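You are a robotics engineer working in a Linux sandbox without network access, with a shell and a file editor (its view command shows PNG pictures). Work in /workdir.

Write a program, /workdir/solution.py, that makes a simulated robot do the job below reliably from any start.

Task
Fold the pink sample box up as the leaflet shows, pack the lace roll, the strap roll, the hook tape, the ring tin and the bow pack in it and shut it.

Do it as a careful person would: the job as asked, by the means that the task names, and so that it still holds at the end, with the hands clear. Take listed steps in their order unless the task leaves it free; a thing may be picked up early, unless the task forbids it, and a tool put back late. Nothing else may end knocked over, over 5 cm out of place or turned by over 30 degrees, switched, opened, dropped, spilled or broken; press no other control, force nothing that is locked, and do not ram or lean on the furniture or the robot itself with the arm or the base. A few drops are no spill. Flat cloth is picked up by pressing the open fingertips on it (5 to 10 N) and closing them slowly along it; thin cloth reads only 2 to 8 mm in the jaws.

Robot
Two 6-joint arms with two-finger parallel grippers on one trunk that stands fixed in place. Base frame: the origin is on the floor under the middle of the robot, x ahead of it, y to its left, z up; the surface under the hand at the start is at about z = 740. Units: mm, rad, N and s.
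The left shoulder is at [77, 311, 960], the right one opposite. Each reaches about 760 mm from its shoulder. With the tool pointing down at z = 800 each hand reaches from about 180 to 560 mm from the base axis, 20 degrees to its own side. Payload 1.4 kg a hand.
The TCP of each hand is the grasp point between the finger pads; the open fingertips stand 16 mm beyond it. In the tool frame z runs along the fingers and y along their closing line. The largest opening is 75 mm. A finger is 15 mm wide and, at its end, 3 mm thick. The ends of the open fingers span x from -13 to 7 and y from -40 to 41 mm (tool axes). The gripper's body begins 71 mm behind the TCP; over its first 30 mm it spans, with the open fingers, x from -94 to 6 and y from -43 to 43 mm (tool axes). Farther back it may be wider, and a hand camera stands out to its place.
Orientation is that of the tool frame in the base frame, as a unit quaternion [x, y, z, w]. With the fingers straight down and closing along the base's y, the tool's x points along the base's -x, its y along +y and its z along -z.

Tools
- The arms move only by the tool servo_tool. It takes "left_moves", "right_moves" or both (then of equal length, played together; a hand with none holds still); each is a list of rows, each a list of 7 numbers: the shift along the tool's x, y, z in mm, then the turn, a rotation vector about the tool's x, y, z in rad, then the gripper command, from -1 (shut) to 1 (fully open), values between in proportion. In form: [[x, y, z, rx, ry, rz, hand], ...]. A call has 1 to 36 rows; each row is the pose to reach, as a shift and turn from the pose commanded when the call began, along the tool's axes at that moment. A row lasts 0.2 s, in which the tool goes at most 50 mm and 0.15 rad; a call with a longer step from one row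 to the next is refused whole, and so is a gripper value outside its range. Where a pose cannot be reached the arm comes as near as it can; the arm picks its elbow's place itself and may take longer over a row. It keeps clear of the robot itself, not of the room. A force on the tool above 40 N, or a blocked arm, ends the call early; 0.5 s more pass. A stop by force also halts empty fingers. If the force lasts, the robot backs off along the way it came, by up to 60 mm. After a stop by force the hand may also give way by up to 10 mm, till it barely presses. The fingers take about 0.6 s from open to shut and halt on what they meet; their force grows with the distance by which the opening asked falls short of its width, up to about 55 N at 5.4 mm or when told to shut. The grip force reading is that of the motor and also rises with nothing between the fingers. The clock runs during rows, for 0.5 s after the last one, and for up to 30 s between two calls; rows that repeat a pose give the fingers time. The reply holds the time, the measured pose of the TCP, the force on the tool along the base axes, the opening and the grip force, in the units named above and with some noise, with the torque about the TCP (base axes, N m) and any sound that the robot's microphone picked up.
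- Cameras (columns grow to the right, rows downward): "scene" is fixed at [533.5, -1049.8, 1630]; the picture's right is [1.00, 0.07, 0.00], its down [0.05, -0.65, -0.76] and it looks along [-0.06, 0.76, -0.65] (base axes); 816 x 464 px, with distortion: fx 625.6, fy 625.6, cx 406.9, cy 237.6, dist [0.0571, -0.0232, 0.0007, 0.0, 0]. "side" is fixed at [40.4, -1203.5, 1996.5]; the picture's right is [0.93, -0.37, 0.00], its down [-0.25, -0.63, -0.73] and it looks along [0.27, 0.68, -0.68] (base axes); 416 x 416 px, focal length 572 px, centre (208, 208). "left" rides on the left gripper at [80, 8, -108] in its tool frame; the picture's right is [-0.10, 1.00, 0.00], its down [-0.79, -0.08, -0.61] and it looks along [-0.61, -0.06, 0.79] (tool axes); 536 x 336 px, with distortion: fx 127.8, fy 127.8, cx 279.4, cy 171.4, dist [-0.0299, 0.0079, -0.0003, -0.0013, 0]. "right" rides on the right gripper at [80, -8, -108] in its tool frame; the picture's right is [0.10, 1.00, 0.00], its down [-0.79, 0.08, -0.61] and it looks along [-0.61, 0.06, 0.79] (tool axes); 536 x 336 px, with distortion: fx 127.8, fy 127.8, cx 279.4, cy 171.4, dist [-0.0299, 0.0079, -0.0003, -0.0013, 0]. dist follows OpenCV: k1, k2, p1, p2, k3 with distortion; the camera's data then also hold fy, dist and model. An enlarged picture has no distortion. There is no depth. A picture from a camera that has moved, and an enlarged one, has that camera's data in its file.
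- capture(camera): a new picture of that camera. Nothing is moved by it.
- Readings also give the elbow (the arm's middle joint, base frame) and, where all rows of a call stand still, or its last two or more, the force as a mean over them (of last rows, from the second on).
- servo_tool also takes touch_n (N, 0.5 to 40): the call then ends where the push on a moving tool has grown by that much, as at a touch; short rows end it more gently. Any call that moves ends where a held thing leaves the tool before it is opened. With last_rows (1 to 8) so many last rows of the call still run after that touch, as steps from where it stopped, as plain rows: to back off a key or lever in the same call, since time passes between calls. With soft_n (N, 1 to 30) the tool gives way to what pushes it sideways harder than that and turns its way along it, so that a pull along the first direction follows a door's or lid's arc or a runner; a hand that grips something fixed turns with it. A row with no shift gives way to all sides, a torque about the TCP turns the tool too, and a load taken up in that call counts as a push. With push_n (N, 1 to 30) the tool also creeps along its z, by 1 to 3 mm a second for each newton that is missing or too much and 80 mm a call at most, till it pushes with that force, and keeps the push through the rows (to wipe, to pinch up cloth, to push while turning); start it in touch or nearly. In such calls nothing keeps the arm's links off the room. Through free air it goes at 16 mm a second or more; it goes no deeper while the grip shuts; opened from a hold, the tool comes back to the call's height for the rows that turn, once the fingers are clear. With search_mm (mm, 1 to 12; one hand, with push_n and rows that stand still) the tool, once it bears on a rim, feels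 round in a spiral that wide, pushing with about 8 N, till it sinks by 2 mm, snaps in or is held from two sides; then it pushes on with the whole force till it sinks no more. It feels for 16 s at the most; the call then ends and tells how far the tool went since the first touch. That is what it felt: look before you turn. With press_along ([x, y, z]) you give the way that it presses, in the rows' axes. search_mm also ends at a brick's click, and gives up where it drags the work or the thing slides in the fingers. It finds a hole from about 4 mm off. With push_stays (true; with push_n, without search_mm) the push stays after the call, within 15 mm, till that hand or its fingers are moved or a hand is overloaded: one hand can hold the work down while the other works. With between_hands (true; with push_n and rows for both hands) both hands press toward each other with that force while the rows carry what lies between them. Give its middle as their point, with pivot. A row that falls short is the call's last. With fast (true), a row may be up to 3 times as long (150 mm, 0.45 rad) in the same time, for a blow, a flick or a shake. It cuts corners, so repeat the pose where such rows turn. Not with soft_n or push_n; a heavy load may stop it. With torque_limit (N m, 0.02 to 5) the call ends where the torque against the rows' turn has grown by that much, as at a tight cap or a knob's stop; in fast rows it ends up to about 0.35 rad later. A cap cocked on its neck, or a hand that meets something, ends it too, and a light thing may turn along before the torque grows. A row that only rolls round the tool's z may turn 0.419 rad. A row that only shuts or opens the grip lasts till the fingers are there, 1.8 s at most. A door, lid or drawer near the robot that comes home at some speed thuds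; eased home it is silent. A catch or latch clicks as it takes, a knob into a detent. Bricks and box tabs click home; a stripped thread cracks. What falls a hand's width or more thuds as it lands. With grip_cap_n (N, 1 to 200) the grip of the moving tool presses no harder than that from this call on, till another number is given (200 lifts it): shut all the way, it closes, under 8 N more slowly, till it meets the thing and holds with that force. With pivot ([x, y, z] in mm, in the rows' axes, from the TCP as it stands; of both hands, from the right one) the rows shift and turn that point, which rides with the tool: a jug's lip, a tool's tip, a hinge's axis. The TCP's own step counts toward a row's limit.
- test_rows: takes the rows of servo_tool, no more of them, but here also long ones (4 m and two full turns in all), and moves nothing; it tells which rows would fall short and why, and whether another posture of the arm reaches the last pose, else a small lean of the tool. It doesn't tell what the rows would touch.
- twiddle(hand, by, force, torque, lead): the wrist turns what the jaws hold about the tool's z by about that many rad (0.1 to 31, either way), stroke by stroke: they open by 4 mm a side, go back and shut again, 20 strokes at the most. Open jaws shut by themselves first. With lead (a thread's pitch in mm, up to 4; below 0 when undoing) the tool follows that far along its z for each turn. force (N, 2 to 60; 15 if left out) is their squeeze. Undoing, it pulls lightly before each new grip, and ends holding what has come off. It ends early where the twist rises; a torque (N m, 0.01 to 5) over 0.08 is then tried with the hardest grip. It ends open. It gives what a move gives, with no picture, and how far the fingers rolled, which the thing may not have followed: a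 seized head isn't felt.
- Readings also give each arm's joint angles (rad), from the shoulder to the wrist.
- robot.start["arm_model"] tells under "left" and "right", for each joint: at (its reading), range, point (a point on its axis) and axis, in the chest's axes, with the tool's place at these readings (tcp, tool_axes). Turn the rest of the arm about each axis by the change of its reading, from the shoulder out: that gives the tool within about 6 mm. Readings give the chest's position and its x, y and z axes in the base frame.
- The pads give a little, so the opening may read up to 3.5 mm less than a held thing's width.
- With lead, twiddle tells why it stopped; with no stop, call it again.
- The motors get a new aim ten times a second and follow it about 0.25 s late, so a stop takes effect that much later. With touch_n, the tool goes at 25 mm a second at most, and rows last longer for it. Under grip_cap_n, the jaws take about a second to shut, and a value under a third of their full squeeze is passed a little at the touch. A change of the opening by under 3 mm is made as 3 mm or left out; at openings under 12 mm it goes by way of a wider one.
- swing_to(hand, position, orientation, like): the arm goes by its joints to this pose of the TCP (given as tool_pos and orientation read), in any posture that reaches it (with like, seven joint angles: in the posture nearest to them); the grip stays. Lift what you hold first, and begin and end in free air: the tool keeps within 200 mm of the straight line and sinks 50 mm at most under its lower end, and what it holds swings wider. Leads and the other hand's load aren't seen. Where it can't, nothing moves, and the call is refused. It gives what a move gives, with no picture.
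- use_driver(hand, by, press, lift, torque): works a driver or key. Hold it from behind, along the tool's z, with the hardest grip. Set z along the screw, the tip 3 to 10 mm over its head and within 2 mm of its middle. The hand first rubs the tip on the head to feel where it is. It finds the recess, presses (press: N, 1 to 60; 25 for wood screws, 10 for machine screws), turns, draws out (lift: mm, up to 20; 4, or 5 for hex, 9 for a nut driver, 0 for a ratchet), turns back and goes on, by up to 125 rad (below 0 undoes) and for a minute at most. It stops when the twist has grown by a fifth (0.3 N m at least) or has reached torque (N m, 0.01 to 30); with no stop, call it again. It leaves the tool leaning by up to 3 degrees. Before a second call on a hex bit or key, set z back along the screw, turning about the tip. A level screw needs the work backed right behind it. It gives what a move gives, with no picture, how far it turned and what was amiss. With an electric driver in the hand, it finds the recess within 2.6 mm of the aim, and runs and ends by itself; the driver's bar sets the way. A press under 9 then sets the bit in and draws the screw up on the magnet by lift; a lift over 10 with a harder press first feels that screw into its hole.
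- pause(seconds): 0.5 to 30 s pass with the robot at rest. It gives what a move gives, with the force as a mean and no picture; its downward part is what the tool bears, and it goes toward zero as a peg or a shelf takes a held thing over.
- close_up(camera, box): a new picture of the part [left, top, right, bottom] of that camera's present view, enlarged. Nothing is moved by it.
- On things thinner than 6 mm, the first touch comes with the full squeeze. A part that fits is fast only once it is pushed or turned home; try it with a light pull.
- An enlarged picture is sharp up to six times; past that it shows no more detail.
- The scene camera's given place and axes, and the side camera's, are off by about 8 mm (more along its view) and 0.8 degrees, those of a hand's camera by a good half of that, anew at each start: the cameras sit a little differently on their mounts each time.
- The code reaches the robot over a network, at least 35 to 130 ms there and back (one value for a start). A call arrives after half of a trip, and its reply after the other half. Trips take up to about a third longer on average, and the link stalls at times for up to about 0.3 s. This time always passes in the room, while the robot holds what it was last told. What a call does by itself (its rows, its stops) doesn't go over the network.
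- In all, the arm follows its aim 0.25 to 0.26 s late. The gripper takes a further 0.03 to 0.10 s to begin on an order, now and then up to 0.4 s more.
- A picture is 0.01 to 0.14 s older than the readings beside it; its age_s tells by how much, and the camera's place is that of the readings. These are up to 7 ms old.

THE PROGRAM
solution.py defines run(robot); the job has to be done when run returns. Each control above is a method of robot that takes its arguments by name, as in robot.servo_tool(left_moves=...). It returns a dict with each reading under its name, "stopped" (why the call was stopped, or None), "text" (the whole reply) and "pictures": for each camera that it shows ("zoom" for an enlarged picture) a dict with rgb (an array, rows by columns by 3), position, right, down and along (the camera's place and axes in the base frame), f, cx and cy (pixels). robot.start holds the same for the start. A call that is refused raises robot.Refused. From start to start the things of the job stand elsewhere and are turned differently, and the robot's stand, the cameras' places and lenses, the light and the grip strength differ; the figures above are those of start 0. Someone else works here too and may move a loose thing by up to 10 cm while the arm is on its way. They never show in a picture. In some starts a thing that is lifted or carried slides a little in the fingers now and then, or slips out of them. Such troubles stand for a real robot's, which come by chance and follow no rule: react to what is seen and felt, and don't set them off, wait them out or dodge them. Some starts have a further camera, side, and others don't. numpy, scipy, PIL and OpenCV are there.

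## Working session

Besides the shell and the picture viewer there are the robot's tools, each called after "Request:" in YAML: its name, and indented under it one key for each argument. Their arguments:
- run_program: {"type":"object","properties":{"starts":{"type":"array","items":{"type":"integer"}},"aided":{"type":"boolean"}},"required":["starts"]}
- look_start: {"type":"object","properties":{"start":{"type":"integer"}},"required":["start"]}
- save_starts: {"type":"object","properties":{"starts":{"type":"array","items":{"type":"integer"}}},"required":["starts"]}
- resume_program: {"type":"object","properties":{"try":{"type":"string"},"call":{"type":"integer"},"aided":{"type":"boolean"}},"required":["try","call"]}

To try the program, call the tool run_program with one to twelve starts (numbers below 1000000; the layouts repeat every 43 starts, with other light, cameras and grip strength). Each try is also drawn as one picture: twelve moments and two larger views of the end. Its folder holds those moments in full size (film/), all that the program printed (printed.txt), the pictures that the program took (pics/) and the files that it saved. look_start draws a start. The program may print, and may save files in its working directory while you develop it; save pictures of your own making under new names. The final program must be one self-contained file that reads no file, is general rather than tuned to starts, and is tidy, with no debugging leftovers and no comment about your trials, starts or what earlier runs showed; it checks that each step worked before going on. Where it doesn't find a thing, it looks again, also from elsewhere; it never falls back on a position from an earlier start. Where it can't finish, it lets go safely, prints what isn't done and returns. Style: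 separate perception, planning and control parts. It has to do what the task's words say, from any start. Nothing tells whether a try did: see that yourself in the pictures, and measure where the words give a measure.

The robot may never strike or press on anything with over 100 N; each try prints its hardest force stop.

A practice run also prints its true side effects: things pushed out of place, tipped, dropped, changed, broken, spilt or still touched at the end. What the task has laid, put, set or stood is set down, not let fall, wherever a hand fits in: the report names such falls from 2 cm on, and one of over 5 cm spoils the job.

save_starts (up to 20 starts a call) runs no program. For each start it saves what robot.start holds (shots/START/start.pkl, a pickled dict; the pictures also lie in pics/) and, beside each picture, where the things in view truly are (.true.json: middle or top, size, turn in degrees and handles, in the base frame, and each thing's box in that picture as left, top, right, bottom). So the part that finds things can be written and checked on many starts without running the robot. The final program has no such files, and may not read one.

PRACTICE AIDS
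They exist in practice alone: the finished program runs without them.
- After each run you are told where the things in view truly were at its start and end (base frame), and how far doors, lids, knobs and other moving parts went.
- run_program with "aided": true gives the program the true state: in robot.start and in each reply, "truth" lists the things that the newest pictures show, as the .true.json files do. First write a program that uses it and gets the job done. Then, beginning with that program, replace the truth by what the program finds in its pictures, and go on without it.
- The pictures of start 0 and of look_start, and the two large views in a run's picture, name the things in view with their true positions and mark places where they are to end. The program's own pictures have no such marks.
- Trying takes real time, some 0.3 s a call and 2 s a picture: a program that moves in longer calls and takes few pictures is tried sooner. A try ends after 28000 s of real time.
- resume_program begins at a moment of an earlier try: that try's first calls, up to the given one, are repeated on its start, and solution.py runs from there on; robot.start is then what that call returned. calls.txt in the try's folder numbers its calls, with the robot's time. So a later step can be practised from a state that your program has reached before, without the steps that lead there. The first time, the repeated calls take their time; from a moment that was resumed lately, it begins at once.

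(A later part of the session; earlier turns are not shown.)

```bash
cd /workdir; cat n/f_skills.py
```

```text
# ---------------------------------------------------------------------------
# Control: the skills, each a planned move carried out under the eyes
# ---------------------------------------------------------------------------

def displacement(first, second):
    """How far the box's corners lie apart at two places."""
    return length(Carton(first).corners("base") - Carton(second).corners("base")).max()


class Skills:
    def __init__(self, rig, eyes, planner):
        self.rig, self.eyes, self.planner, self.room = rig, eyes, planner, eyes.room
        self.squeeze = 15           # on a flat panel's edge: enough to lift it, too little to make the standing finger skid

    @property
    def carton(self):
        return self.eyes.carton or Carton(level(430, 60, self.room.height, 0))

    # -- getting about and looking --

    def rise(self, arm, height=85):
        self.rig.shift(arm, 12 * Z, step=18)
        self.rig.move({arm: [Aim(arm.pose_at(self.planner.raised(arm, arm.aim.tool, height)))]})

    def travel(self, arm, aim, load=None):
        """Up and across, to over an aim. An empty hand takes the aim's opening first."""
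        rig = self.rig
        way, cost = self.planner.route(arm, aim, self.carton, load)
        if cost > 3 * UNFIT:
            raise Trouble("no clear way for the %s arm" % arm.side)
        arm.bias[:] = 0
        if np.abs(way[0] - arm.q).max() > 0.03:
            rig.move({arm: [Aim(arm.pose_at(way[0]))]}, hold=2 * arm.adrift)
        if load is None:
            rig.anchor(arm)
            across = [Aim(None, aim.width)] * 2 + [Aim(arm.pose_at(q)) for q in way[1:]]
            rig.move({arm: across}, step=38, swing=True, hold=1, grip_cap_n=200)
        else:
            rig.move({arm: [Aim(arm.pose_at(q)) for q in way[1:]]}, step=28, swing=True, hold=1)

    def go(self, arm, tool):
        if length(arm.aim.tool[:3, 3] - tool[:3, 3]) > 20 or length(rotvec(arm.aim.tool[:3, :3].T @ tool[:3, :3])) > 0.1:
            self.travel(arm, Aim(tool, 75))
            if length(arm.aim.tool[:3, 3] - tool[:3, 3]) > 20:
                self.rig.move({arm: [Aim(tool)]}, hold=1)

    def park(self, arm):
        self.go(arm, parking(arm))

    def look(self, arm, drift=3):
        """Bring the belief about the box up to date, from where the hand is."""
        eyes = self.eyes
        if not (eyes.track(eyes.shoot(arm, edge_points(self.carton)), drift) or eyes.track(eyes.shoot(arm), 3 * drift)):
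            raise Trouble("the box is not as expected")
        return self.carton

    def inspect(self, arm, names):
        """Go where some panels and the rest of the box show well, and measure the folds afresh."""
        self.park(self.rig.other(arm))
        self.go(arm, self.planner.inspection_pose(self.eyes.cameras[arm], self.carton, names))
        self.eyes.doubt_folds()
        return self.look(arm, 6)

    def approach(self, arm, aim_for, tolerance=1.5):
        """Go over a pose that is tied to the box, make sure that the box is still there, and go down to it."""
        before = self.carton
        self.travel(arm, aim_for(before))
        carton = self.look(arm)
        if displacement(before.place, carton.place) > 22:
            raise Trouble("the box has been moved")
        aim = aim_for(carton)
        self.rig.move({arm: [Aim(shifted(aim.tool, Z * (arm.aim.tool[2, 3] - aim.tool[2, 3]) * 0.9), aim.width), aim]}, step=25, hold=1)
        self.rig.settle(arm, tolerance)
        return carton

    def hold_down(self, hold):
        self.park(self.rig.other(hold.arm))
        carton = self.approach(hold.arm, lambda carton: hold.aim(carton, 8), 2)
        self.rig.move({hold.arm: [hold.aim(carton), hold.aim(carton, 0, True)]}, step=10, hold=1)
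        return carton

    def let_go(self):
        """Take both hands off the card."""
        for arm in self.rig.arms:
            for action in (lambda: self.rig.grip(arm, min(75, arm.width + 22), hold=2), lambda: self.rise(arm)):
                with contextlib.suppress(Trouble):
                    action()

    # -- folding with one hand --

    def lift_off(self, grip, stand, tilt):
        """Open the jaws over a standing finger, then take the hand up."""
        rig, arm = self.rig, grip.arm
        rig.move({arm: [stand(tilt, 75, ask=75)] * 3}, step=8)
        rig.move({arm: [stand(tilt, 75, 0), stand(tilt - 4, 75, 0, height=8), stand(0, 75, 0, height=32)]}, step=22, turn=0.1, hold=1)
        rig.anchor(arm)

    def stroke(self, grip, dip, squeeze, peak):
        """Pinch a panel's edge, tilt the hand about the standing finger and let the jaws close, up to this fold at most.

        Gives "skidded" if the standing finger gave way, "reached" if the fold got to the peak, else None.
        """
        rig, arm, carton, press = self.rig, grip.arm, self.carton, grip.press
        rest, outcome = grip.rest(carton), None
        inset, tilt = grip.inset(rest), grip.TILT
        least = grip.opening(inset, peak)

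        def stand(tilt, width, press=press, ask=None, height=0):
            return grip.stand(carton, tilt, inset, height, width, press, ask)

        rig.move({arm: [stand(-dip, 75, 0, 75, 6 + dip)]}, step=15, hold=1)
        rig.settle(arm)
        rig.move({arm: [stand(-dip, 75, 0), stand(-dip, 75)]}, step=10, hold=1)
        with contextlib.suppress(Slip):
            rig.move({arm: [stand(-dip, grip.span(rest, 0), ask=least - 1.5)]}, hold=4, grip_cap_n=squeeze * grip.effort)
            slack = arm.width - grip.span(rest, 0)
            if slack < -12 and rest < 25:
                tilt, outcome = 0, "skidded"
            else:
                rig.move({arm: [stand(t, max(least, grip.span(rest, t) + slack)) for t in np.linspace(0, tilt, 9)]}, step=12, turn=0.08)
                if rest > 14:
                    rig.move({arm: [stand(tilt, arm.width)]}, step=8, hold=5)
                outcome = "reached" if arm.width < least + 2 else None
        self.lift_off(grip, stand, tilt)
        self.eyes.expect([{grip.name: rest + more} for more in (22, 0, 36, 50)], 8)
        self.look(arm, 6)
        return outcome

    def raise_panel(self, grip, enough, peak):
        """Bend a panel up from the table, stroke by stroke, until it stays at this angle."""
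        arm, misses, dip = grip.arm, 0, 3
        self.park(self.rig.other(arm))
        start = self.approach(arm, lambda carton: grip.stand(carton, 0, grip.inset(grip.rest(carton)), 30, 75, ask=75), 3)
        while grip.rest(self.carton) < enough and misses < 3 and displacement(start.place, self.carton.place) < 30:
            before = grip.rest(self.carton)
            outcome = self.stroke(grip, dip if before < 8 else 2, self.squeeze, peak)
            gain = grip.rest(self.carton) - before
            if outcome == "skidded":
                dip, self.squeeze = 7 - dip, max(11, self.squeeze - 1.5)
            elif gain < 10 and before < 30:
                self.squeeze = min(19, self.squeeze + 1.5)
            elif outcome == "reached":
                peak += np.clip((enough + 3 - grip.rest(self.carton)) / 0.66, 0, 12)
            misses += gain < 4
        self.rise(arm)
        self.inspect(arm, [grip.name])

    def overfold(self, grip, peak):
        """Press a standing panel over to this angle."""
        rig, arm, tilt = self.rig, grip.arm, grip.TILT
        self.park(rig.other(arm))
        carton = self.approach(arm, lambda carton: grip.stand(carton, 10, grip.inset(grip.rest(carton)), 45, 75, ask=75), 3)
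        inset = grip.inset(grip.rest(carton))

        def stand(tilt, width, press=grip.press, ask=None, height=0):
            return grip.stand(carton, tilt, inset, height, width, press, width if ask is None else ask)

        flush, tilts = grip.opening(inset, 90 + tilt), np.linspace(10, tilt, 7)
        rig.move({arm: [stand(10, 75, 0, height=6)]}, step=15, hold=1)
        rig.settle(arm)
        rig.move({arm: [stand(10, 75, 0), stand(10, 75)]}, step=10, hold=1)
        self.eyes.expect([{grip.name: angle} for angle in (86, 72)], 8)
        with contextlib.suppress(Slip):
            rig.move({arm: list(map(stand, tilts, np.linspace(70, flush, 7)))}, step=8, turn=0.06, grip_cap_n=30)
            widths = np.linspace(flush, grip.opening(inset, peak), 4)[1:]
            rig.move({arm: [stand(tilt, width, ask=width - 2) for width in np.repeat(widths, 2)]}, step=8, hold=16)
        rig.move({arm: list(map(stand, tilts[::-1], np.linspace(32, 75, 7)))}, step=8, turn=0.08)
        self.lift_off(grip, stand, 10)
        self.rise(arm)

    def crease(self, grip, wanted):
        """Press a standing panel over, each time farther, until it springs back to this angle."""
        peak, start = peak_for(wanted) + grip.lag, self.carton
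        for _ in range(3):
            self.overfold(grip, peak)
            rest = grip.rest(self.inspect(grip.arm, [grip.name]))
            if rest > wanted - 2 or displacement(start.place, self.carton.place) > 18:
                break
            peak += np.clip((wanted - rest) / 0.66, 3, 8)

    def clasp(self, arm, aim, squeeze):
        """Go down over a standing panel and take it between the fingers."""
        self.rig.move({arm: [aim]}, step=15, hold=1)
        self.rig.grip(arm, 0, hold=3, grip_cap_n=squeeze)
        if not 1 < arm.width < 16:
            raise Trouble("the fingers have missed the card")

    def bend_back(self, clasp):
        """Take some of the set out of a fold."""
        rig, arm, name = self.rig, clasp.arm, clasp.grip.name
        self.park(rig.other(arm))
        carton = self.approach(arm, lambda carton: clasp.aim(carton, 45, 30))
        rest, far = carton.folds[name], clasp.ends[-1].folds[name]
        self.clasp(arm, clasp.aim(carton), 20)
        self.eyes.expect([{name: rest - less} for less in (10, 0, 22)], 8)
        rig.move({arm: [clasp.aim(carton.folded({name: angle})) for angle in np.linspace(rest, far, 6)]}, step=10, hold=3)
        rig.move({arm: [clasp.aim(carton.folded({name: far + 25}))]}, step=10)
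        rig.grip(arm, 25, hold=2)
        rig.shift(arm, -40 * arm.aim.tool[:3, 2], step=20)
        self.rise(arm)
        self.inspect(arm, [name])

    # -- moving the box --

    def draw(self, clasp):
        """Draw the box along by a standing wall."""
        rig, arm = self.rig, clasp.arm
        self.park(rig.other(arm))
        carton = self.approach(arm, lambda carton: clasp.aim(carton, 45, 32))
        self.clasp(arm, clasp.aim(carton), 20)
        sweep = self.planner.sweep(carton, clasp.ends[-1].place)
        rig.move({arm: [clasp.aim(state) for state in sweep]}, step=12, turn=0.06, hold=2)
        self.eyes.believe(sweep[-1])
        rig.grip(arm, 28, hold=2)
        self.rise(arm)
        self.look(arm, 9)

    def drag(self, hold):
        """Drag the flat blank along under the fingertips."""
        arm, carton = hold.arm, self.hold_down(hold)
        aim = hold.aim(carton.placed(hold.places[-1]), 0, True)
        aim.force = aim.force + 0.35 * hold.press * unit(hold.places[-1][:3, 3] - carton.place[:3, 3] + 1e-6)
        self.rig.move({arm: [aim]}, step=10, hold=2)
        self.rig.move({arm: [Aim(arm.true(), force=-Z * hold.press)]}, step=15, hold=1)
        self.eyes.believe(carton.placed(shifted(carton.place, (arm.true() - hold.aim(carton).tool)[:3, 3] * [1, 1, 0])))
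        self.rise(arm)
        self.look(arm, 12)

    # -- folding with two hands --

    def fold_ear(self, roll, hold):
        rig, arm, side = self.rig, roll.arm, PANELS[roll.name].parent
        self.hold_down(hold)
        carton = self.approach(arm, lambda carton: roll.aim(carton, roll.first, 45, 40))
        self.clasp(arm, roll.aim(carton, roll.first), 20)
        self.eyes.expect([{roll.name: angle, side: carton.folds[side]} for angle in (85, 65, 45)], [8, 3])
        rig.move({arm: [roll.aim(carton, angle) for angle in np.linspace(roll.first, roll.last, 8)]}, step=10, hold=15)
        rig.move({arm: [roll.aim(carton, angle) for angle in (135, 115, 100, 90)]}, step=12)
        rig.grip(arm, 20, hold=2)
        self.rise(arm)
        self.rise(hold.arm)
        self.inspect(arm, [roll.name])

    def stand_front(self, roll, hold):
        """Stand the front wall up by its strip and catch it between the fingers."""
        rig, arm = self.rig, roll.arm
        self.hold_down(hold)
        carton = self.approach(arm, lambda carton: shifted_aim(roll.aim(carton, roll.from_rest(carton)[0]), 8 * Z), 0.8)
        self.eyes.expect([dict(zip(roll.PANELS, angles))
                          for angles in ((86, 74, 10, 95, 95), (0, 40, 0), (15, 108, 9), (14, 55, 0), (45, 60, 0))], [6, 8, 2, 5, 5])
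        steps = roll.from_rest(carton)
        rig.move({arm: [roll.aim(carton, step) for step in steps]}, step=8, grip_cap_n=20)
        for first, last, rows in zip(steps[-1:] + roll.CATCH, roll.CATCH, (7, 3, 3)):
            rig.knead(arm, [roll.aim(carton, step) for step in np.linspace(first, last, rows + 1)[1:]], step=8)
        self.rise(hold.arm)
        self.park(hold.arm)
        if self.look(arm).folds["front wall"] < 65:
            raise Trouble("the wall has got away")
        return carton

    def lock_front(self, roll, hold):
        """Stand the front wall up, roll its strip over the ears and seat its tabs in the base."""
        rig, arm, clicks = self.rig, roll.arm, self.rig.clicks
        carton = self.stand_front(roll, hold)
        self.eyes.expect([dict(zip(roll.PANELS + ("left side", "right side"), angles))
                          for angles in ((90, 84, 96, 90, 90, 89, 89), (55, 60, 2, 82, 82), (60, 65, 45, 85, 85))], 4)
        for step in roll.ROLL:
            rig.knead(arm, [roll.aim(carton, step)], step=8)
        if apply(arm.true(), arm.aim.tip)[2] > self.room.height + 28:
            raise Trouble("the strip has caught on an ear")
        for squeeze in (25, 40, 200):
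            if arm.width > 14:
                rig.knead(arm, [roll.aim(carton, (12, 10, 0, 15, 0, 1), 0)], step=8, hold=4, grip_cap_n=squeeze)
        if not 5 < arm.width < 14:
            raise Trouble("the inner wall has not gone home")
        for squeeze in (10, 12, 14, 16):
            rig.move({arm: [roll.aim(carton, (8, 12, 0, 10, 0, 0), 28)] * 2 + [roll.aim(carton, (17, 32, 0, 28, 0, 0))]}, step=15, hold=1)
            rig.grip(arm, 0, hold=4, grip_cap_n=squeeze)
            rig.knead(arm, [roll.aim(carton, (8, 12, 0, 10, 0, 22), 0)], step=8, hold=3)
            if rig.clicks >= clicks + 2:
                break
        rig.knead(arm, [roll.aim(carton, (8, 8, 0, 10, 0, 0), 0), roll.aim(carton, (17, 8, 0, 28, 0, 0))], step=15, hold=1)
        rig.move({arm: [roll.aim(carton, (17, 75, 0, 28, 0, 0))]}, step=20, hold=1)
        rig.anchor(arm)
        carton = self.look(arm, 6)
        if carton.folds["front wall"] > 80:
            rig.move({arm: [roll.aim(carton, (3, 58, 0, 0, 0, 0))]}, step=15, hold=3, grip_cap_n=10)
            rig.settle(arm)
            rig.move({arm: [roll.aim(carton, (3, 48, 0, 0, 0, press)) for press in (0, 22)]}, step=8, hold=3)
        self.rise(arm)
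        self.inspect(arm, roll.PANELS)

    def crease_lid(self, lift, hold):
        """Lift the lid by a wing, so far that it stays off the table."""
        rig, arm = self.rig, lift.arm
        self.hold_down(hold)
        carton = self.approach(arm, lambda carton: shifted_aim(lift.aim(carton, 0, 30), 45 * Z))
        self.clasp(arm, lift.aim(carton, 0), 10)
        self.eyes.expect([{"back wall": angle, "lid": angle / 6} for angle in (15, 6, 24)], [5, 3])
        rig.move({arm: [lift.aim(carton, angle) for angle in np.linspace(0, lift.TOP, 7)]}, step=18, hold=8)
        rig.move({arm: [lift.aim(carton, angle) for angle in np.linspace(lift.TOP, 18, 5)]}, step=22)
        rig.grip(arm, 25, hold=2)
        rig.shift(arm, -35 * arm.aim.tool[:3, 2], step=20)
        self.rise(hold.arm)
        self.look(arm, 6)

    def lift_lid(self, push):
        """Push the lid up from where it rests, through the move's steps."""
        arm, steps = push.arm, push.from_rest(self.carton)
        carton = self.approach(arm, lambda carton: shifted_aim(push.aim(carton, steps[0]), 38 * carton.place[:3, 1]), 3)
        self.rig.move({arm: [push.aim(carton, step) for step in steps]}, step=14, hold=2)
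        return carton

    def stand_lid(self, push, hold):
        """Push the back wall upright and let it sink back to where it rests."""
        rig, arm = self.rig, push.arm
        self.hold_down(hold)
        carton = self.lift_lid(push)
        self.eyes.expect(LidPush.RESTS, [6, 8])
        rig.wait(5)
        rig.move({arm: [push.aim(carton, step) for step in push.RAISE[:2:-1]]}, step=20)
        rig.shift(arm, 40 * carton.place[:3, 1], step=20)
        self.rise(hold.arm)
        self.inspect(hold.arm, ["back wall"])

    def lower_lid(self, push, tuck):
        """One hand brings the lid over while the other holds the box and then goes over the lid's corner."""
        rig, arm, other = self.rig, push.arm, tuck.arm
        self.hold_down(tuck)
        carton = self.lift_lid(push)
        self.eyes.expect([{"back wall": 90, "lid": lid} for lid in (62, 54, 70)], [2, 4])
        rig.move({arm: [push.stance(carton, 57, 4, 2), push.stance(carton, 60, 12, 2)]}, step=6, hold=2)
        away = [shifted_aim(tuck.aim(carton), height * Z - 32 * carton.place[:3, 1]) for height in (4, 95)]
        rig.move({other: [tuck.aim(carton), *away, tuck.on_lid(carton, 48, -10, 70)]}, step=18, hold=2)
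        rig.settle(other)
        seen = self.look(other)
        if seen.folds["back wall"] < 80 or abs(seen.folds["lid"] - 62) > 15:
            raise Trouble("the lid has not come over")
        return seen

    def shut_lid(self, push, tuck):
        """Take the lid by its corner, bend the flap in, lead it down behind the front wall and press the lid home."""
        rig, arm = self.rig, tuck.arm
        carton = self.lower_lid(push, tuck)
        tilt, width = tuck.pinch(carton, 67, carton.folds["lid flap"], 28)
        self.eyes.expect([{"back wall": 90, "lid": lid, "lid flap": 90} for lid in (90, 80)] + LidPush.RESTS, [4, 5, 6])
        rig.move({arm: [tuck.on_lid(carton, lid, tilt, 70) for lid in (56, 62, 67)]}, step=10, hold=2)
        rig.knead(arm, [tuck.on_lid(carton, 67, tilt, width)], hold=2)
        for step in tuck.LEAD:
            rig.knead(arm, [tuck.corner(carton, step)], step=5, turn=0.05, hold=2)
            rig.settle(arm, 2)
        for lid, tilt, width, down in ((79, -16, 40, 1), (80, -14, 60, 2), (86, -16, 60, 3), (91, -16, 60, 9), (90, -16, 60, 1)):
            rig.knead(arm, [tuck.on_lid(carton, lid, tilt, width, down)], step=6, turn=0.06, hold=3)
        self.rise(push.arm, 210)
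        self.rise(arm, 210)
        rig.wait(3)
        self.look(arm, 6)
        self.inspect(arm, ["back wall"])

    # -- picking and placing --

    def refind(self, arm, thing, reach):
        """From over a thing: where it lies now."""
        score, place = self.eyes.spot(self.eyes.shoot(arm, thing.corners()), thing, reach)
        if score < 0.42:
            raise Trouble("the %s is not where it should be" % thing.name)
        thing.place, thing.seen = place, True

    def transfer(self, pick, put):
        """Pick a thing up and set it down elsewhere; a place in the box goes along with the box."""
        rig, arm, thing = self.rig, pick.arm, pick.thing
        self.park(rig.other(arm))
        self.travel(arm, pick.aim(ask=pick.width))
        rig.move({arm: [pick.aim(60)]}, hold=1)
        self.refind(arm, thing, 12)
        rig.move({arm: [pick.aim(32, place=thing.place)]}, step=20, hold=1)
        rig.settle(arm, 1.2)
        rig.move({arm: [pick.aim(place=thing.place)]}, step=12, hold=1)
        rig.grip(arm, 0, hold=4, grip_cap_n=14)
        if abs(arm.width - pick.span + 1) > 5:
            raise Trouble("the fingers have missed the " + thing.name)
        held, origin, target = inverse(arm.aim.tool) @ thing.place, thing.place, put.place
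        try:
            self.travel(arm, put.aim(), thing)
            thing.place, before = arm.aim.tool @ held, self.carton.place
            if lies_inside(self.carton, thing):
                target = self.look(arm).place @ inverse(before) @ target
                if displacement(before, self.carton.place) > 22:
                    raise Trouble("the box has been moved")
        except Trouble:
            if arm.width > pick.span - 8:
                thing.place = arm.aim.tool @ held
                self.travel(arm, pick.aim(place=origin), thing)
                self.set_down(pick, origin)
            raise
        self.set_down(put, target)

    def set_down(self, grasp, place):
        rig, arm, thing = self.rig, grasp.arm, grasp.thing
        height = arm.aim.tool[2, 3] - grasp.aim(place=place).tool[2, 3]
        rig.move({arm: [grasp.aim(height, place=place), grasp.aim(min(height, 34), place=place)]}, step=18, hold=1)
        rig.settle(arm, 1.5)
        rig.move({arm: [grasp.aim(-1, place=place)]}, step=10, hold=2)
        if arm.width < grasp.span - 8:
            raise Trouble("the %s has slipped" % thing.name)
        rig.grip(arm, grasp.span + 9, hold=3)
        rig.move({arm: [grasp.aim(30, place=place), grasp.aim(70, place=place)]}, step=16, hold=1)
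        rig.grip(arm, 75, hold=2)
        thing.place = place
        self.refind(arm, thing, 15)
```

```bash
cd /workdir; cat n/e_moves.py
```

```text
# ---------------------------------------------------------------------------
# Planning: the moves, each in many variants. A move has an arm, a dislike,
# and stages by which it is judged.
# ---------------------------------------------------------------------------

def crease_of(carton, name, along=0.0):
    """A point of a panel's crease, and the way out from it while the panel lies flat."""
    panel = PANELS[name]
    T = carton.frame(panel.parent)
    return apply(T, panel.crease + panel.axis * (panel.edge @ panel.axis + along)), T[:3, :3] @ panel.out


def peak_for(rest):
    """How far a crease has to be bent so that it springs back to this angle."""
    return rest / 0.66 + 14


class Straddle:
    """One hand across a crease: one finger stands on the parent panel, the other lifts the edge."""

    TILT = 32
    LEANS = -12, -6, 0, 6, 12

    def __init__(self, arm, name, side, lean, along, press=22):
        self.arm, self.name, self.side, self.lean, self.along = arm, name, side, lean, along
        self.effort = 1.3 if name == "lid flap" else 1.08 if "wing" in name else 1      # short, wide panels are stiffer
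        self.press = press * self.effort
        self.panels = (name, "inner wall") if name == "wall top" else (name,)
        self.depth = sum(PANELS[panel].depth for panel in self.panels)
        self.dislike = abs(lean) / 60 + (lean / 24) ** 2 + abs(along) / 300 + (22 - press) / 8

    def rest(self, carton):
        return sum(carton.folds[panel] for panel in self.panels)

    def axes(self, out, tilt):
        return frame(out * sind(tilt) - Z * cosd(tilt), y=(out * cosd(tilt) + Z * sind(tilt)) * self.side) \
            @ rot(self.lean * DEG * Y)

    def stand(self, carton, tilt, inset, height, width, press=0, ask=None):
        """The inner fingertip `inset` inside the crease and `height` over the card."""
        crease, out = crease_of(carton, self.name, self.along)
        axes = self.axes(out, tilt)
        tip = np.array([5 * np.clip(-10 * axes[2, 0], -1, 1), -self.side * width / 2, 16])
        return aim_tip(axes, crease - out * inset + Z * (CARD / 2 + height), ask, -Z * press, tip)

    def clasp(self, carton, angle, radius, ask=None):
        """The fingers flat on both faces of the panel, their tips `radius` from the crease."""
        crease, out = crease_of(carton, self.name, self.along)
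        return aim_tip(self.axes(out, angle - 90), crease + radius * (out * cosd(angle) + Z * sind(angle)), ask)

    def inset(self, rest):
        return min(68 - self.depth * cosd(rest), 0.7 * self.depth)

    def span(self, rest, tilt):
        """The opening at which the edge stays where it met the outer finger."""
        inset = self.inset(rest)
        rise = min(0.85, (max(0, self.depth * sind(rest) - 2) + inset * sind(tilt)) / self.depth)
        return self.depth * np.sqrt(1 - rise ** 2) + inset * cosd(tilt)

    def opening(self, inset, angle):
        """The opening at which the fully tilted hand has the panel at this angle."""
        beyond = (angle - 90 - self.TILT) * DEG
        if beyond < 0:
            return inset * cosd(self.TILT) - self.depth * np.sin(beyond) + CARD / 2
        return inset * (cosd(self.TILT) - sind(self.TILT) * np.tan(beyond)) + CARD / 2 / np.cos(beyond)

    def stances(self, carton, inset, steps):
        touch = self.panels + (PANELS[self.name].parent,)
        return [Stage(self.stand(carton, tilt, inset, 0, width, self.press), carton, touch, width) for tilt, width in steps]

    def stages(self, carton):
        return self.stances(carton, self.inset(self.rest(carton)), ((-5, 75), (self.TILT, 45), (self.TILT, 25)))

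    @classmethod
    def need(cls, arms, carton, name):
        reach = 25 if "wing" in name or name == "wall top" else 56
        return Need(carton, [cls(arm, name, side, lean, along * reach, press) for arm in arms for side in (1, -1)
                             for lean in cls.LEANS for along in (-1, -0.5, 0, 0.5, 1) for press in (22, 19.5)])


class Overfold(Straddle):
    """The same grip from farther inside: the outer fingertip passes over the crease and presses the panel down."""

    LEANS = -24, -16, -8, 0, 8, 16, 24

    @property
    def lag(self):
        """By how many degrees the panel stays behind the jaws, because the arm gives way."""
        return 12 if "wing" in self.name else 20

    def inset(self, rest):
        return min(69 - self.depth * cosd(rest), 48 if "wing" in self.name else 52)

    def stages(self, carton):
        return self.stances(carton, self.inset(self.rest(carton)), ((10, 75), (self.TILT, 28)))


class Clasp:
    """A standing panel between the fingers: to draw the box to a place by it, or to bend it back."""

    def __init__(self, grip, ends):
        self.arm, self.grip, self.ends = grip.arm, grip, ends
        self.dislike = abs(grip.lean) / 60 + abs(grip.along) / 150

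    def aim(self, carton, height=0, ask=None):
        return shifted_aim(self.grip.clasp(carton, carton.folds[self.grip.name], 17, ask), Z * height)

    def stages(self, carton):
        return [Stage(self.aim(state), state, (self.grip.name,), 30) for state in self.ends]

    @classmethod
    def need(cls, arms, names, states):
        return Need(states[0], [cls(Straddle(arm, name, side, lean, along), states) for arm in arms for name in names
                                for side in (1, -1) for lean in range(-30, 31, 10) for along in (-30, 0, 30)])


class Hold:
    """Fingertips pressed on a panel that lies on the table: both if the hand stands level, else shut."""

    def __init__(self, arm, spot, turn, lean, press, tilt=0, places=()):
        self.arm, self.spot, self.turn, self.lean, self.tilt, self.press = arm, spot, turn, lean, tilt, press
        self.width, self.places = 0 if tilt else 60, places
        self.dislike = np.hypot(lean, tilt) / 60 + 0.2 * bool(tilt)

    def aim(self, carton, height=0, pressing=False):
        axes = carton.place[:3, :3] @ frame(-Z, x=heading(self.turn * DEG)) @ rot([self.tilt * DEG, self.lean * DEG, 0])
        tip = np.array([5 * np.clip(-10 * axes[2, 0], -1, 1), -3 * np.sign(axes[2, 1]) * bool(self.tilt), 16])
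        return aim_tip(axes, apply(carton.place, [*self.spot, CARD + height]), self.width, -Z * self.press * pressing, tip)

    def stages(self, carton):
        flat = [name for name in ("base", "front wall", "wall top", "inner wall", "back wall", "lid") if abs(carton.folds[name]) < 10]
        return [Stage(self.aim(state, 0, True), state, flat, margin=self.press / 2)
                for state in [carton] + [carton.placed(place) for place in self.places]]

    @classmethod
    def options(cls, arms, spots, press, tilts=(0,), places=()):
        return [cls(arm, spot, turn, lean, press, tilt, places) for arm in arms for spot in spots for turn in range(0, 360, 30)
                for lean in (-24, -12, 0, 12, 24) for tilt in tilts]


def roles(arms, carton, direction):
    """The arm on the side to which this direction of the box points, and the other one."""
    return arms[::-1] if (carton.place[:3, :3] @ direction)[1] < 0 else arms


class Roll:
    """An ear taken from above between the fingers and turned about its crease."""

    def __init__(self, arm, name, side, lean, first):
        self.arm, self.name, self.side, self.lean, self.first = arm, name, side, lean, first
        self.last = 154 if "back" in name else 143
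        self.dislike = abs(lean) / 50 + (first / 40 if first < 30 else 0)

    def aim(self, carton, angle, height=0, ask=None):
        panel = PANELS[self.name]
        T = carton.folded({self.name: angle, panel.parent: 88 if angle > 30 else 94}).frame(self.name)
        up = X * np.sign(panel.edge[0])
        axes = frame(-up, x=panel.out * self.side) @ rot(self.lean * DEG * Y)
        point = panel.crease + up * 125 + panel.out * (34 + 6 * self.side)
        return aim_tip(T[:3, :3] @ axes, apply(T, point) + Z * height, ask)

    def stages(self, carton):
        touch = (self.name, PANELS[self.name].parent)
        return [Stage(self.aim(carton, a), carton.folded({self.name: a}), touch, 20) for a in (self.first, self.last, 70)]

    @classmethod
    def need(cls, arms, carton, name):
        rest = carton.folds[name]
        rolls = [cls(arm, name, side, lean, first) for arm in arms for side in (1, -1) for lean in range(-24, 25, 8)
                 for first in ((0, 10, 20) if rest < 15 else (rest,))]
        spots = [(x, y) for x in (-40, 40) for y in (-150, -110, -40, 40, 160, 240)]
        return Need(carton, rolls, Hold.options(arms, spots, 12))


class RollOver:
    """The leading fingertip lifts the front strip by its edge, stands the wall up and rolls the rest in."""

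    # inset from the crease, height, tilt, opening, push inward, push down; the wall's fold and the strip's
    LIFT = [(-88, 4, -25, 0, 4, 0, 0, 27), (-81, 17, -25, 0, 4.6, 0, 0, 42), (-72, 30, -25, 0, 4.3, -0.5, 6, 53),
            (-60, 43, -25, 0, 4, -1, 14, 59), (-46, 53, -25, 0, 4, -1, 26, 61), (-31, 61, -25, 0, 4, 0, 37, 63),
            (-14, 66, -25, 0, 3.8, 1.3, 50, 65), (6, 67, -18, 0, 3.2, 2.6, 66, 66), (28, 63, -6, 0, 1.8, 4.2, 87, 68)]
    # The jaws open over the strip, and the outer finger comes down behind the wall.
    CATCH = [(31, 62, -6, 50, 1.2, 4.2, 88, 70), (33, 55, -25, 50, 0.8, 5.5, 86, 80), (34, 52, -24, 44, 0.6, 6, 86, 84)]
    ROLL = [(36, 44, -18, 42, 0.5, 8), (34, 33, -10, 39, 0.5, 10), (29, 23, -3, 34, 0, 10), (23, 14, 0, 27, 0, 7), (20, 9, 0, 23, 0, 3)]
    PANELS = "front wall", "wall top", "inner wall", "left front ear", "right front ear"

    def __init__(self, arm, side, lean, along):
        self.arm, self.grip = arm, Straddle(arm, "front wall", side, lean, along)
        self.dislike = self.grip.dislike + abs(along) / 100

    def aim(self, carton, step, ask=None):
        inset, height, tilt, width, inward, down = step[:6]
        aim = self.grip.stand(carton, tilt, inset, height - CARD, width, ask=width if ask is None else ask)
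        aim.force = inward * carton.place[:3, 1] - down * Z
        return aim

    def from_rest(self, carton):
        """The lift's steps from where the strip's edge rests now; a strip that is folded more takes a lower arc."""
        wall, strip = carton.folds["front wall"], carton.folds["wall top"] + carton.folds["inner wall"]
        _, y, z = apply(inverse(carton.place) @ carton.frame("inner wall"), PANELS["inner wall"].edge)
        inset, height, scale = y - PANELS["front wall"].crease[1], max(3, z - 17), 1 - max(0, strip - 60) / 160
        return [(inset - gap, height, -25, 0, 0, 0, wall, strip) for gap in (20, 8)] + \
            [(step[0] * scale, step[1] * scale, *step[2:]) for step in self.LIFT if step[0] * scale > inset or step[6] > 80]

    def stages(self, carton):
        steps = self.from_rest(carton)
        return [Stage(self.aim(carton, step), carton.folded({"front wall": step[6], "wall top": step[7], "inner wall": 0}), self.PANELS)
                for step in steps[1:-2:3] + steps[-1:] + self.CATCH[1:2]]

    @classmethod
    def need(cls, arms, carton):
        arm, helper = roles(arms, carton, -Y)
        return Need(carton, [cls(arm, side, lean, along) for side in (1, -1) for lean in range(-24, 25, 8) for along in (-20, 0, 20)],
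                    Hold.options([helper], list(itertools.product((-20, 0, 20), (20, 35))), 20, (-25, 0, 25)))


class WingLift:
    """A standing wing lightly between the fingers, in which it may swivel, carried up along the lid's arc."""

    TOP = 56

    def __init__(self, arm, name, side, lean, follow):
        self.arm, self.follow = arm, follow
        self.grip = Straddle(arm, name, side, lean, 20 * PANELS[name].axis[1])
        self.dislike = abs(lean) / 60 + (1 - follow) / 2

    @staticmethod
    def raised(carton, angle):
        return carton.folded({"back wall": 0.75 * angle, "lid": 0.25 * angle})

    def aim(self, carton, angle, ask=None):
        flat = self.raised(carton, 0)
        clasp = self.grip.clasp(flat, carton.folds[self.grip.name], 15)
        T = self.raised(carton, angle).frame("lid")
        tool = T @ inverse(flat.frame("lid")) @ clasp.tool
        swivel = about(carton.place[:3, 0], apply(tool, [0, 0, 6]), -(1 - self.follow) * angle * DEG)
        return Aim(swivel @ tool, ask, T[:3, 2] * min(1.5, angle / 25))

    def stages(self, carton):
        return [Stage(self.aim(carton, a), self.raised(carton, a), (self.grip.name,), 20) for a in (0, self.TOP / 2, self.TOP)]

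    @classmethod
    def need(cls, arms, carton):
        arm, helper = roles(arms, carton, Y)
        return Need(carton, [cls(arm, name, side, lean, follow) for name in ("right lid wing", "left lid wing") for side in (1, -1)
                             for lean in (-20, -10, 0, 10, 20) for follow in (0.2, 0.5, 0.8)],
                    Hold.options([helper], list(itertools.product((-30, 0, 30), (10, 40))), 12, (-20, 0, 20)))


class LidPush:
    """Fingertips under the lid's front corner, then on its outer face ever nearer to the hinge."""

    # back wall's fold, lid's fold, the tip's distance from the hinge (0: under the corner), tilt, push, extra push down
    RAISE = [(10, 2, 0, -30, 0.3, 0), (23, 6, 0, -30, 0.8, 0), (35, 8, 0, -30, 1, 0), (48, 11, 131, -30, 1.3, 0),
             (65, 12, 122, -30, 1.5, 0.3), (80, 12, 92, -30, 2, 1), (90, 13, 62, -30, 3, 1.5), (90, 22, 48, -28, 4, 1.5)]
    SHUT = [(90, 40, 48, -30, 3.5, 1), (90, 54, 49, -32, 3, 0)]
    RESTS = [{"back wall": wall, "lid": lid} for wall in (45, 58, 30, 15) for lid in (8, 30, 52, 72)]

    def __init__(self, arm, side, lean, along, shutting):
        self.arm, self.grip = arm, Straddle(arm, "back wall", side, lean, along)
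        self.steps, self.width = (self.RAISE + self.SHUT, 36) if shutting else (self.RAISE, 0)
        self.dislike = abs(lean) / 60 + abs(along) / 100

    @staticmethod
    def state(carton, step):
        return carton.folded({"back wall": step[0], "lid": step[1]})

    def aim(self, carton, step):
        distance, tilt, push, down = step[2:]
        T, out, lid = self.state(carton, step).frame("lid"), carton.place[:3, 1], PANELS["lid"]
        point = apply(T, [self.grip.along, lid.crease[1] + (distance or lid.depth), 0])
        if not distance:
            point = point + 22 * (out * sind(tilt) - Z * cosd(tilt))
        tip = [0, -(self.width / 2 + 3) * self.grip.side, 16]
        return aim_tip(self.grip.axes(out, tilt), point, self.width, push * T[:3, 2] - down * Z, tip)

    def stance(self, carton, lid, press, brace=0):
        """Both fingertips on the lid: the rear one, near the hinge, holds the box; the front one sets the lid's angle."""
        point = apply(self.state(carton, (90, lid)).frame("lid"), [self.grip.along, PANELS["lid"].crease[1] + 9, 0])
        force = -press * Z - brace * carton.place[:3, 1]
        return aim_tip(self.grip.axes(carton.place[:3, 1], lid - 90), point, 36, force, [0, 19.5 * self.grip.side, 16])

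    def from_rest(self, carton):
        """The steps from where the lid rests now."""
        wall, lid = carton.folds["back wall"], carton.folds["lid"]
        distance = np.interp(wall + lid, *zip(*[(step[0] + step[1], step[2]) for step in self.RAISE if step[2]]))
        first = (wall, lid, distance * (wall + lid > 60), -30, 0, 0)
        return [first] + [step for step in self.steps if step[0] + step[1] > wall + lid + 8]

    def stages(self, carton):
        steps, touch = self.from_rest(carton), ("lid", "lid flap", "back wall")
        stages = [Stage(self.aim(carton, step), self.state(carton, step), touch) for step in steps[::-2] + steps[:1]]
        if self.width:
            stages.append(Stage(self.stance(carton, 60, 12), self.state(carton, (90, 60)), NAMES))
        return stages

    @classmethod
    def need(cls, arms, carton, shutting):
        arm, helper = roles(arms, carton, Y)
        variants = list(itertools.product((1, -1), range(-24, 25, 8), (-1, 0, 1)))
        helpers = [Tuck(helper, side, lean, 30 * along) for side, lean, along in variants] if shutting else \
            Hold.options([helper], list(itertools.product((-20, 0, 20), (-20, 0))), 16, (-25, 0, 25))
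        return Need(carton, [cls(arm, side, lean, 25 * along, shutting) for side, lean, along in variants], helpers)


class Tuck:
    """A hand that first bears on the front wall's top, then takes the lid's corner: a fingertip on the lid, one on the flap."""

    INSET = 28          # of the fingertip on the lid, from the flap's crease
    # the lid's fold, the flap's, the outer fingertip's distance from the crease, push down, push inward
    LEAD = [(67, 94, 26, 0.2, 1.6), (67, 121, 26, 0.2, 3.2), (72, 121, 26, 0.2, 3.2), (78, 117, 25, 0.4, 3)]

    def __init__(self, arm, side, lean, along):
        self.arm, self.roll = arm, RollOver(arm, side, lean, along)
        self.dislike = self.roll.dislike

    def aim(self, carton, height=0, pressing=False):
        return self.roll.aim(carton, (3, 48 + height, -22, 0, 3 * pressing, 13 * pressing))

    def point(self, carton, name, beyond, lid, flap=0):
        """A point of the outer face of the lid or its flap, so far beyond the crease between them."""
        T = carton.folded({"back wall": 90, "lid": lid, "lid flap": flap}).frame(name)
        return apply(T, [-self.roll.grip.along, PANELS["lid flap"].crease[1] + beyond, 0])

    def on_lid(self, carton, lid, tilt, width, down=0, inward=0):
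        grip, way = self.roll.grip, carton.place[:3, 1]
        axes = grip.axes(-way, tilt)
        tip = np.array([5 * np.clip(-10 * axes[2, 0], -1, 1), -grip.side * width / 2, 16])
        return aim_tip(axes, self.point(carton, "lid", -self.INSET, lid), width, inward * way - down * Z, tip)

    def pinch(self, carton, lid, flap, reach):
        """The tilt and the opening with which the outer fingertip lies on the flap."""
        span = self.point(carton, "lid flap", reach, lid, flap) - self.point(carton, "lid", -self.INSET, lid)
        return np.arcsin(span[2] / length(span)) / DEG, length(span)

    def corner(self, carton, step):
        return self.on_lid(carton, step[0], *self.pinch(carton, *step[:3]), *step[3:])

    def stages(self, carton):
        aims = [self.aim(carton, 0, True), self.on_lid(carton, 60, -10, 70), self.corner(carton, self.LEAD[-1]),
                self.on_lid(carton, 90, -16, 62, 12)]
        return [Stage(aim, state, NAMES) for aim, state in zip(aims, [carton] + [LidPush.state(carton, (90, lid)) for lid in (60, 78, 90)])]


class Grasp:
    """The fingers round a thing that stands at some place: to pick it up there, or to set it down."""

    LEANS = -50, -43, -35, -24, -12, 0, 12, 24, 36

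    def __init__(self, arm, thing, place, turn, lean, play):
        self.arm, self.thing, self.place, self.turn, self.lean = arm, thing, place, turn, lean
        self.span = thing.size[int(turn % 180 == 0)]
        self.width = min(75, self.span + play)
        self.kind = arm, lean, self.span        # what has to stay the same while the thing is held
        self.dislike = abs(lean) / 80 + 0.5 * (self.span > 56) + 0.3 * (10 < play < 20)

    def aim(self, height=0, ask=None, place=None):
        place = self.place if place is None else place
        axes = place[:3, :3] @ frame(-Z, x=heading(self.turn * DEG)) @ rot(self.lean * DEG * Y)
        return aim_tip(axes, place[:3, 3] + Z * (10.5 + 6 * abs(sind(self.lean)) + height), ask, tip=np.array([-1, 0, 9]))

    def stages(self, carton):
        return [Stage(self.aim(height), carton, ("base",), self.width) for height in (0, 14, 55)]

    @classmethod
    def need(cls, hands, carton, thing, place, plays):
        """`hands` are pairs of an arm and a lean."""
        return Need(carton, [cls(arm, thing, place, turn, lean, play) for arm, lean in hands
                             for turn in range(0, 360, 20 if thing.is_round else 90) for play in plays])


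def lies_inside(carton, thing):
    """Whether a thing is in the box and leaves room for the lid's wings and flap."""
    x, y = apply(inverse(carton.place), thing.corners()).T[:2]
    return np.abs(x).max() < 93 and -66 < y.min() and y.max() < 79


def slots(carton, thing, things):
    """Free places in the box, each with its dislike: the middle for the smallest thing, the corners for the others."""
    def free(spots):
        places = [(carton.place @ level(x, y + 2, CARD, yaw), dislike + yaw / 4) for x, y, dislike in spots
                  for yaw in ([0] if thing.is_round else [0, np.pi / 2])]
        return [(place, dislike) for place, dislike in places
                if all(other.gaps(np.pad(thing.corners(place), ((0, 0), (0, 1)))).min() > 4
                       and length(other.place[:2, 3] - place[:2, 3]) > 40 for other in things if other.packed)]

    smallest = thing.radius == min(other.radius for other in things)
    return free([(x, y, 1.0 * smallest) for x in (-55, 55) for y in (-33, 33)] + [(0, 0, 1.5 * (not smallest))]) or \
        free([(x, y, 1 - np.hypot(x, y) / 70) for x in range(-60, 61, 10) for y in range(-36, 37, 9)])[::-1]


def stretch(arm, spots):
    """How far, in units of dislike, some spots lie beyond the easy reach of an upright hand."""
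    return np.maximum(0, length(spots[..., :2] - arm.kin.origin[:2]) - 430) / 100


def free_spots(planner, thing, sweep, taker=None):
    """Places on the table for a thing, each with its dislike: out of the box's way, and near the arm that is to take it."""
    room = planner.room
    spots = plane_grid(np.arange(max(room.near_edge + 50, 240), 650, 30), np.arange(room.ends[0] + 55, room.ends[1] - 60, 30),
                       room.height).reshape(-1, 3)
    balls = np.c_[spots, np.full(len(spots), thing.radius)]
    berth = planner.berth(spots, thing.radius, sweep)
    free = (berth > 0) & (room.thing_gaps(balls, [thing]) > 32) & (room.leaflet_gaps(balls) > 70)
    stretches = [stretch(arm, spots) for arm in planner.arms]
    dislikes = length(spots - thing.place[:3, 3]) / 400 + np.maximum(0, 70 - berth) / 60 + np.min(stretches, 0)
    if taker is not None:
        dislikes = stretch(taker, spots) * 2 + stretch(planner.other(taker), spots) + np.maximum(0, 30 - berth) / 60
    return [(level(*spots[i], yaw), dislikes[i]) for i in np.flatnonzero(free)[np.argsort(dislikes[free])[:8]]
            for yaw in ([0] if thing.is_round else np.arange(4) * np.pi / 4)]
```

```bash
cd /workdir; cat n/g_job.py
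```

```text
# ---------------------------------------------------------------------------
# The job
# ---------------------------------------------------------------------------

SIDES = "left", "right"


class Step:
    """A part of the folding: what it needs of the hands, what they do, and the folds that it should leave."""

    def __init__(self, what, need, act, result, lack, slack=0, bearable=2.3, on_table=False, mishaps=()):
        self.what, self.need, self.act, self.result = what, need, act, result
        self.outcomes = [result, *mishaps]
        self.lack, self.slack = lack, slack         # by how many degrees it is not done; how many will do at a pinch
        self.bearable, self.on_table = bearable, on_table


def short_of(angle, *names):
    return lambda carton: angle - sum(carton.folds[name] for name in names)


class Job:
    def __init__(self, robot):
        self.rig = Rig(robot)
        self.arms, self.eyes = self.rig.arms, Eyes(self.rig)
        self.room = self.eyes.room
        self.planner = Planner(self.room, self.arms)
        self.skills = Skills(self.rig, self.eyes, self.planner)
        self.doing = "finding the blank and the things"

    @property
    def carton(self):
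        return self.eyes.carton

    # -- looking around --

    def overviews(self):
        """Ever longer lists of scans, by both hands and from more and more lookouts."""
        scans = []
        for arm in self.arms:
            self.skills.park(arm)
        for tools in zip(*map(lookouts, self.arms)):
            for arm, tool in zip(self.arms, tools):
                self.skills.go(arm, tool)
                scans.append(self.eyes.scan(arm))
            yield scans

    def survey(self):
        """Find the blank and the room, calibrate both arms on the blank, and find the things."""
        eyes, skills = self.eyes, self.skills
        for scans in self.overviews():
            for scan in scans[-2:]:
                eyes.sight_blank(scan[0].balance())
            views = [view for scan in scans for view in scan[1:]]
            if len(scans) > 2 and self.carton and eyes.find_room(views):
                break
        else:
            raise Trouble("the blank, the table or the leaflet is not in sight")
        for arm in self.arms:
            skills.park(self.rig.other(arm))
            seen = 0
            for tool in self.planner.sighting_poses(eyes.cameras[arm], self.carton, 11):
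                skills.go(arm, tool)
                seen += eyes.sight_blank(eyes.shoot(arm, edge_points(self.carton)))
            if seen < 6:
                raise Trouble("the %s hand's camera does not make out the blank" % arm.side)
        eyes.find_room(views)
        if not eyes.find_things(views):
            self.take_stock()
        for thing in self.room.things:
            if thing.place is None:
                raise Trouble("the %s is not in sight" % thing.name)

    def take_stock(self):
        """Find the box and the loose things anew. A thing that stays hidden is taken to be where it was seen last."""
        eyes, box_found = self.eyes, False
        for thing in self.room.loose_things:
            thing.seen = False
        for scans in self.overviews():
            box_found = any([eyes.track(scan[0], 9) for scan in scans[-2:]]) or box_found
            views = [view for scan in scans for view in scan[1:]]
            if (eyes.find_things(views, 125) or len(scans) > 4 and eyes.find_things(views)) and box_found:
                return
        if not box_found:
            raise Trouble("the box is not in sight")

    def recover(self, outcomes=()):
        """Let go, and find out how things stand; the folds may be as in one of some outcomes."""
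        self.skills.let_go()
        if any(outcomes):
            self.eyes.expect(self.eyes.outcomes[:-1] + outcomes, 6)
            for arm in self.arms:
                with contextlib.suppress(Trouble):
                    self.skills.inspect(arm, [name for outcome in outcomes for name in outcome])
        self.take_stock()

    # -- making room --

    def put_aside(self, thing, sweep):
        for _ in range(3):
            cost, pick, put = self.planner.grasps(self.carton, thing, free_spots(self.planner, thing, sweep))
            if cost >= UNFIT:
                break
            try:
                return self.skills.transfer(pick, put)
            except Trouble:
                self.recover()
        raise Trouble("the %s cannot be put aside" % thing.name)

    def standing_walls(self):
        return [name for name in ("left side", "right side", "front wall") if self.carton.folds[name] > 60]

    def move_box(self, place):
        """Draw the box to a place, in as many goes as the arms' reach asks for."""
        for _ in range(4):
            if displacement(self.carton.place, place) < 14:
                return
            plans = []
            for share in (1, 0.6, 0.3):
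                sweep = self.planner.sweep(self.carton, between(self.carton.place, place, share))[::3]
                need = Clasp.need(self.arms, self.standing_walls(), sweep) if self.standing_walls() else \
                    Need(self.carton, Hold.options(self.arms, [(0, y) for y in (0, 50, 100)], 12, places=[sweep[-1].place]))
                cost, move, _ = self.planner.meet(need)
                plans.append((cost + 3 * (1 - share), move))
            cost, move = min(plans, key=lambda plan: plan[0])
            if cost >= UNFIT:
                raise Trouble("the box cannot be moved")
            (self.skills.draw if self.standing_walls() else self.skills.drag)(move)

    def arrange(self, steps, fussy):
        """The move and the helper for the first of these steps, after moving the box and the things if need be."""
        step, planner = steps[0], self.planner
        needs = [step.need(self.carton)]
        cost, move, helper = planner.meet(needs[0])
        if cost > step.bearable - fussy or planner.overhang(self.carton.place, step.on_table) > 0:
            carton = self.carton
            for done, later in zip(steps, steps[1:]):
                carton = carton.folded(done.result)
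                if later.lack(carton) > 0:
                    needs.append(later.need(carton))
            place, things = planner.best_place(self.carton, needs, step.on_table, bool(self.standing_walls()))
            if place is not None:
                for thing in things:
                    self.put_aside(thing, planner.sweep(self.carton, place))
                self.move_box(place)
                cost, move, helper = planner.meet(step.need(self.carton))
        if cost >= UNFIT:
            raise Trouble("the hands cannot get at it")
        return [move] if helper is None else [move, helper]

    # -- folding --

    def perform(self, steps):
        """Do steps in their order, each until it is seen to be done."""
        for index, step in enumerate(steps):
            self.doing = step.what
            for attempt in range(6):
                if step.lack(self.carton) <= step.slack * min(1, attempt / 3):
                    break
                try:
                    step.act(*self.arrange(steps[index:], 0.5 * min(attempt, 2)))
                except Trouble as trouble:
                    print("%s: %s; trying again" % (step.what, trouble))
                    self.recover(step.outcomes)
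            if step.lack(self.carton) > step.slack:
                raise Trouble("it does not stay as it should")

    def easiest_first(self, chains):
        """Chains of steps whose order is free, joined into one."""
        return sum(sorted(chains, key=lambda chain: self.planner.meet(chain[0].need(self.carton))[0]), [])

    def raising(self, name, enough, peak, result):
        panels = Straddle(None, name, 1, 0, 0).panels
        return Step("bending up the " + name, lambda carton: Straddle.need(self.arms, carton, name),
                    lambda grip: self.skills.raise_panel(grip, enough, peak),
                    {name: result}, short_of(enough, *panels), 3)

    def standing(self, name, wanted):
        return [self.raising(name, 55, 128, 70),
                Step("creasing the " + name, lambda carton: Overfold.need(self.arms, carton, name),
                     lambda grip: self.skills.crease(grip, wanted), {name: wanted}, short_of(wanted - 2, name), 5)]

    def side_steps(self):
        return self.easiest_first([self.standing(side + " side", 88) for side in SIDES])

    def front_steps(self):
        ears = [[Step("folding in the " + name, functools.partial(Roll.need, self.arms, name=name), self.skills.fold_ear,
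                      {name: 88}, short_of(enough, name), 6)]
                for end, enough in (("front", 76), ("back", 84)) for name in ("left %s ear" % end, "right %s ear" % end)]
        front = "front wall", "wall top", "inner wall"
        return self.easiest_first(ears) + [
            self.raising("wall top", 20, 100, 25),
            Step("locking the front wall", functools.partial(RollOver.need, self.arms), self.skills.lock_front,
                 dict(zip(front, (90, 84, 96))), short_of(255, *front), bearable=2.8,
                 mishaps=[dict(zip(front, folds)) for folds in ((0, 40, 0), (14, 58, 0), (32, 58, 0), (50, 58, 0), (55, 60, 45))])]

    def wing_steps(self):
        flap = "lid flap"
        return self.easiest_first([self.standing(side + " lid wing", 89) for side in SIDES]) + [
            self.raising(flap, 56, peak_for(58), 60),
            Step("easing the lid flap", lambda carton: Clasp.need(self.arms, [flap], [carton, carton.folded({flap: 26})]),
                 self.skills.bend_back, {}, lambda carton: carton.folds[flap] - 67, 8, bearable=4)]

    def lid_steps(self):
        lid = "back wall", "lid"
        return [Step("lifting the lid", functools.partial(WingLift.need, self.arms), self.skills.crease_lid,
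                     {"back wall": 15, "lid": 3}, short_of(12, *lid), 3, on_table=True),
                Step("standing the back wall up", functools.partial(LidPush.need, self.arms, shutting=False), self.skills.stand_lid,
                     {"back wall": 45, "lid": 7}, short_of(36, "back wall"), 8, on_table=True, mishaps=LidPush.RESTS),
                Step("shutting the lid", functools.partial(LidPush.need, self.arms, shutting=True), self.skills.shut_lid,
                     {"back wall": 90, "lid": 90}, short_of(175, *lid), 3, on_table=True,
                     mishaps=[{"back wall": 90, "lid": 75}] + LidPush.RESTS)]

    # -- packing --

    def pack(self, thing, bearable):
        """Put a thing into the box, if that costs no more than this; if need be, first where the other hand gets at it."""
        self.doing, planner = "packing the " + thing.name, self.planner
        for _ in range(5):
            if thing.packed:
                return
            cost, pick, put = planner.grasps(self.carton, thing, slots(self.carton, thing, self.room.things))
            if cost > bearable:
                spots = free_spots(planner, thing, [self.carton] * 2, roles(self.arms, self.carton, -Y)[0])
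                cost, pick, put = planner.grasps(self.carton, thing, spots)
                if cost > bearable + 1.5 or length(put.place[:3, 3] - thing.place[:3, 3]) < 70:
                    return
            try:
                self.skills.transfer(pick, put)
                thing.packed = lies_inside(self.carton, thing)
            except Trouble as trouble:
                print("%s: %s; trying again" % (self.doing, trouble))
                self.recover()

    def make_way(self):
        """Draw the box aside for one of the things that are left."""
        for thing in self.room.loose_things:
            place = self.planner.place_beside(self.carton, thing)
            if place is not None:
                try:
                    return self.move_box(place)
                except Trouble:
                    self.recover()

    def pack_all(self):
        for bearable in (2.6, 3.2, 4.5, 4.5, 4.5, 8):
            for thing in sorted(self.room.things, key=lambda thing: thing.is_round):        # a block needs more choice of places
                self.pack(thing, bearable)
            if 4 < bearable < 8:
                self.make_way()
        if self.room.loose_things:
            self.doing = "packing the " + " and the ".join(thing.name for thing in self.room.loose_things)
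            raise Trouble("the hands cannot get it into the box")

    def run(self):
        self.survey()
        self.fold_and_pack()

    def fold_and_pack(self):
        for steps in (self.side_steps, self.front_steps, self.wing_steps):
            self.perform(steps())
        lift, stand, shut = self.lid_steps()
        self.perform([lift, stand])
        self.pack_all()
        self.perform([shut])
        for arm in self.arms:
            self.skills.park(arm)


def run(robot):
    job = Job(robot)
    try:
        job.run()
        print("The box is folded, packed and shut.")
    except (Trouble, robot.Refused) as trouble:
        job.skills.let_go()
        print("Not done: %s and what comes after it (%s)." % (job.doing, trouble))
```

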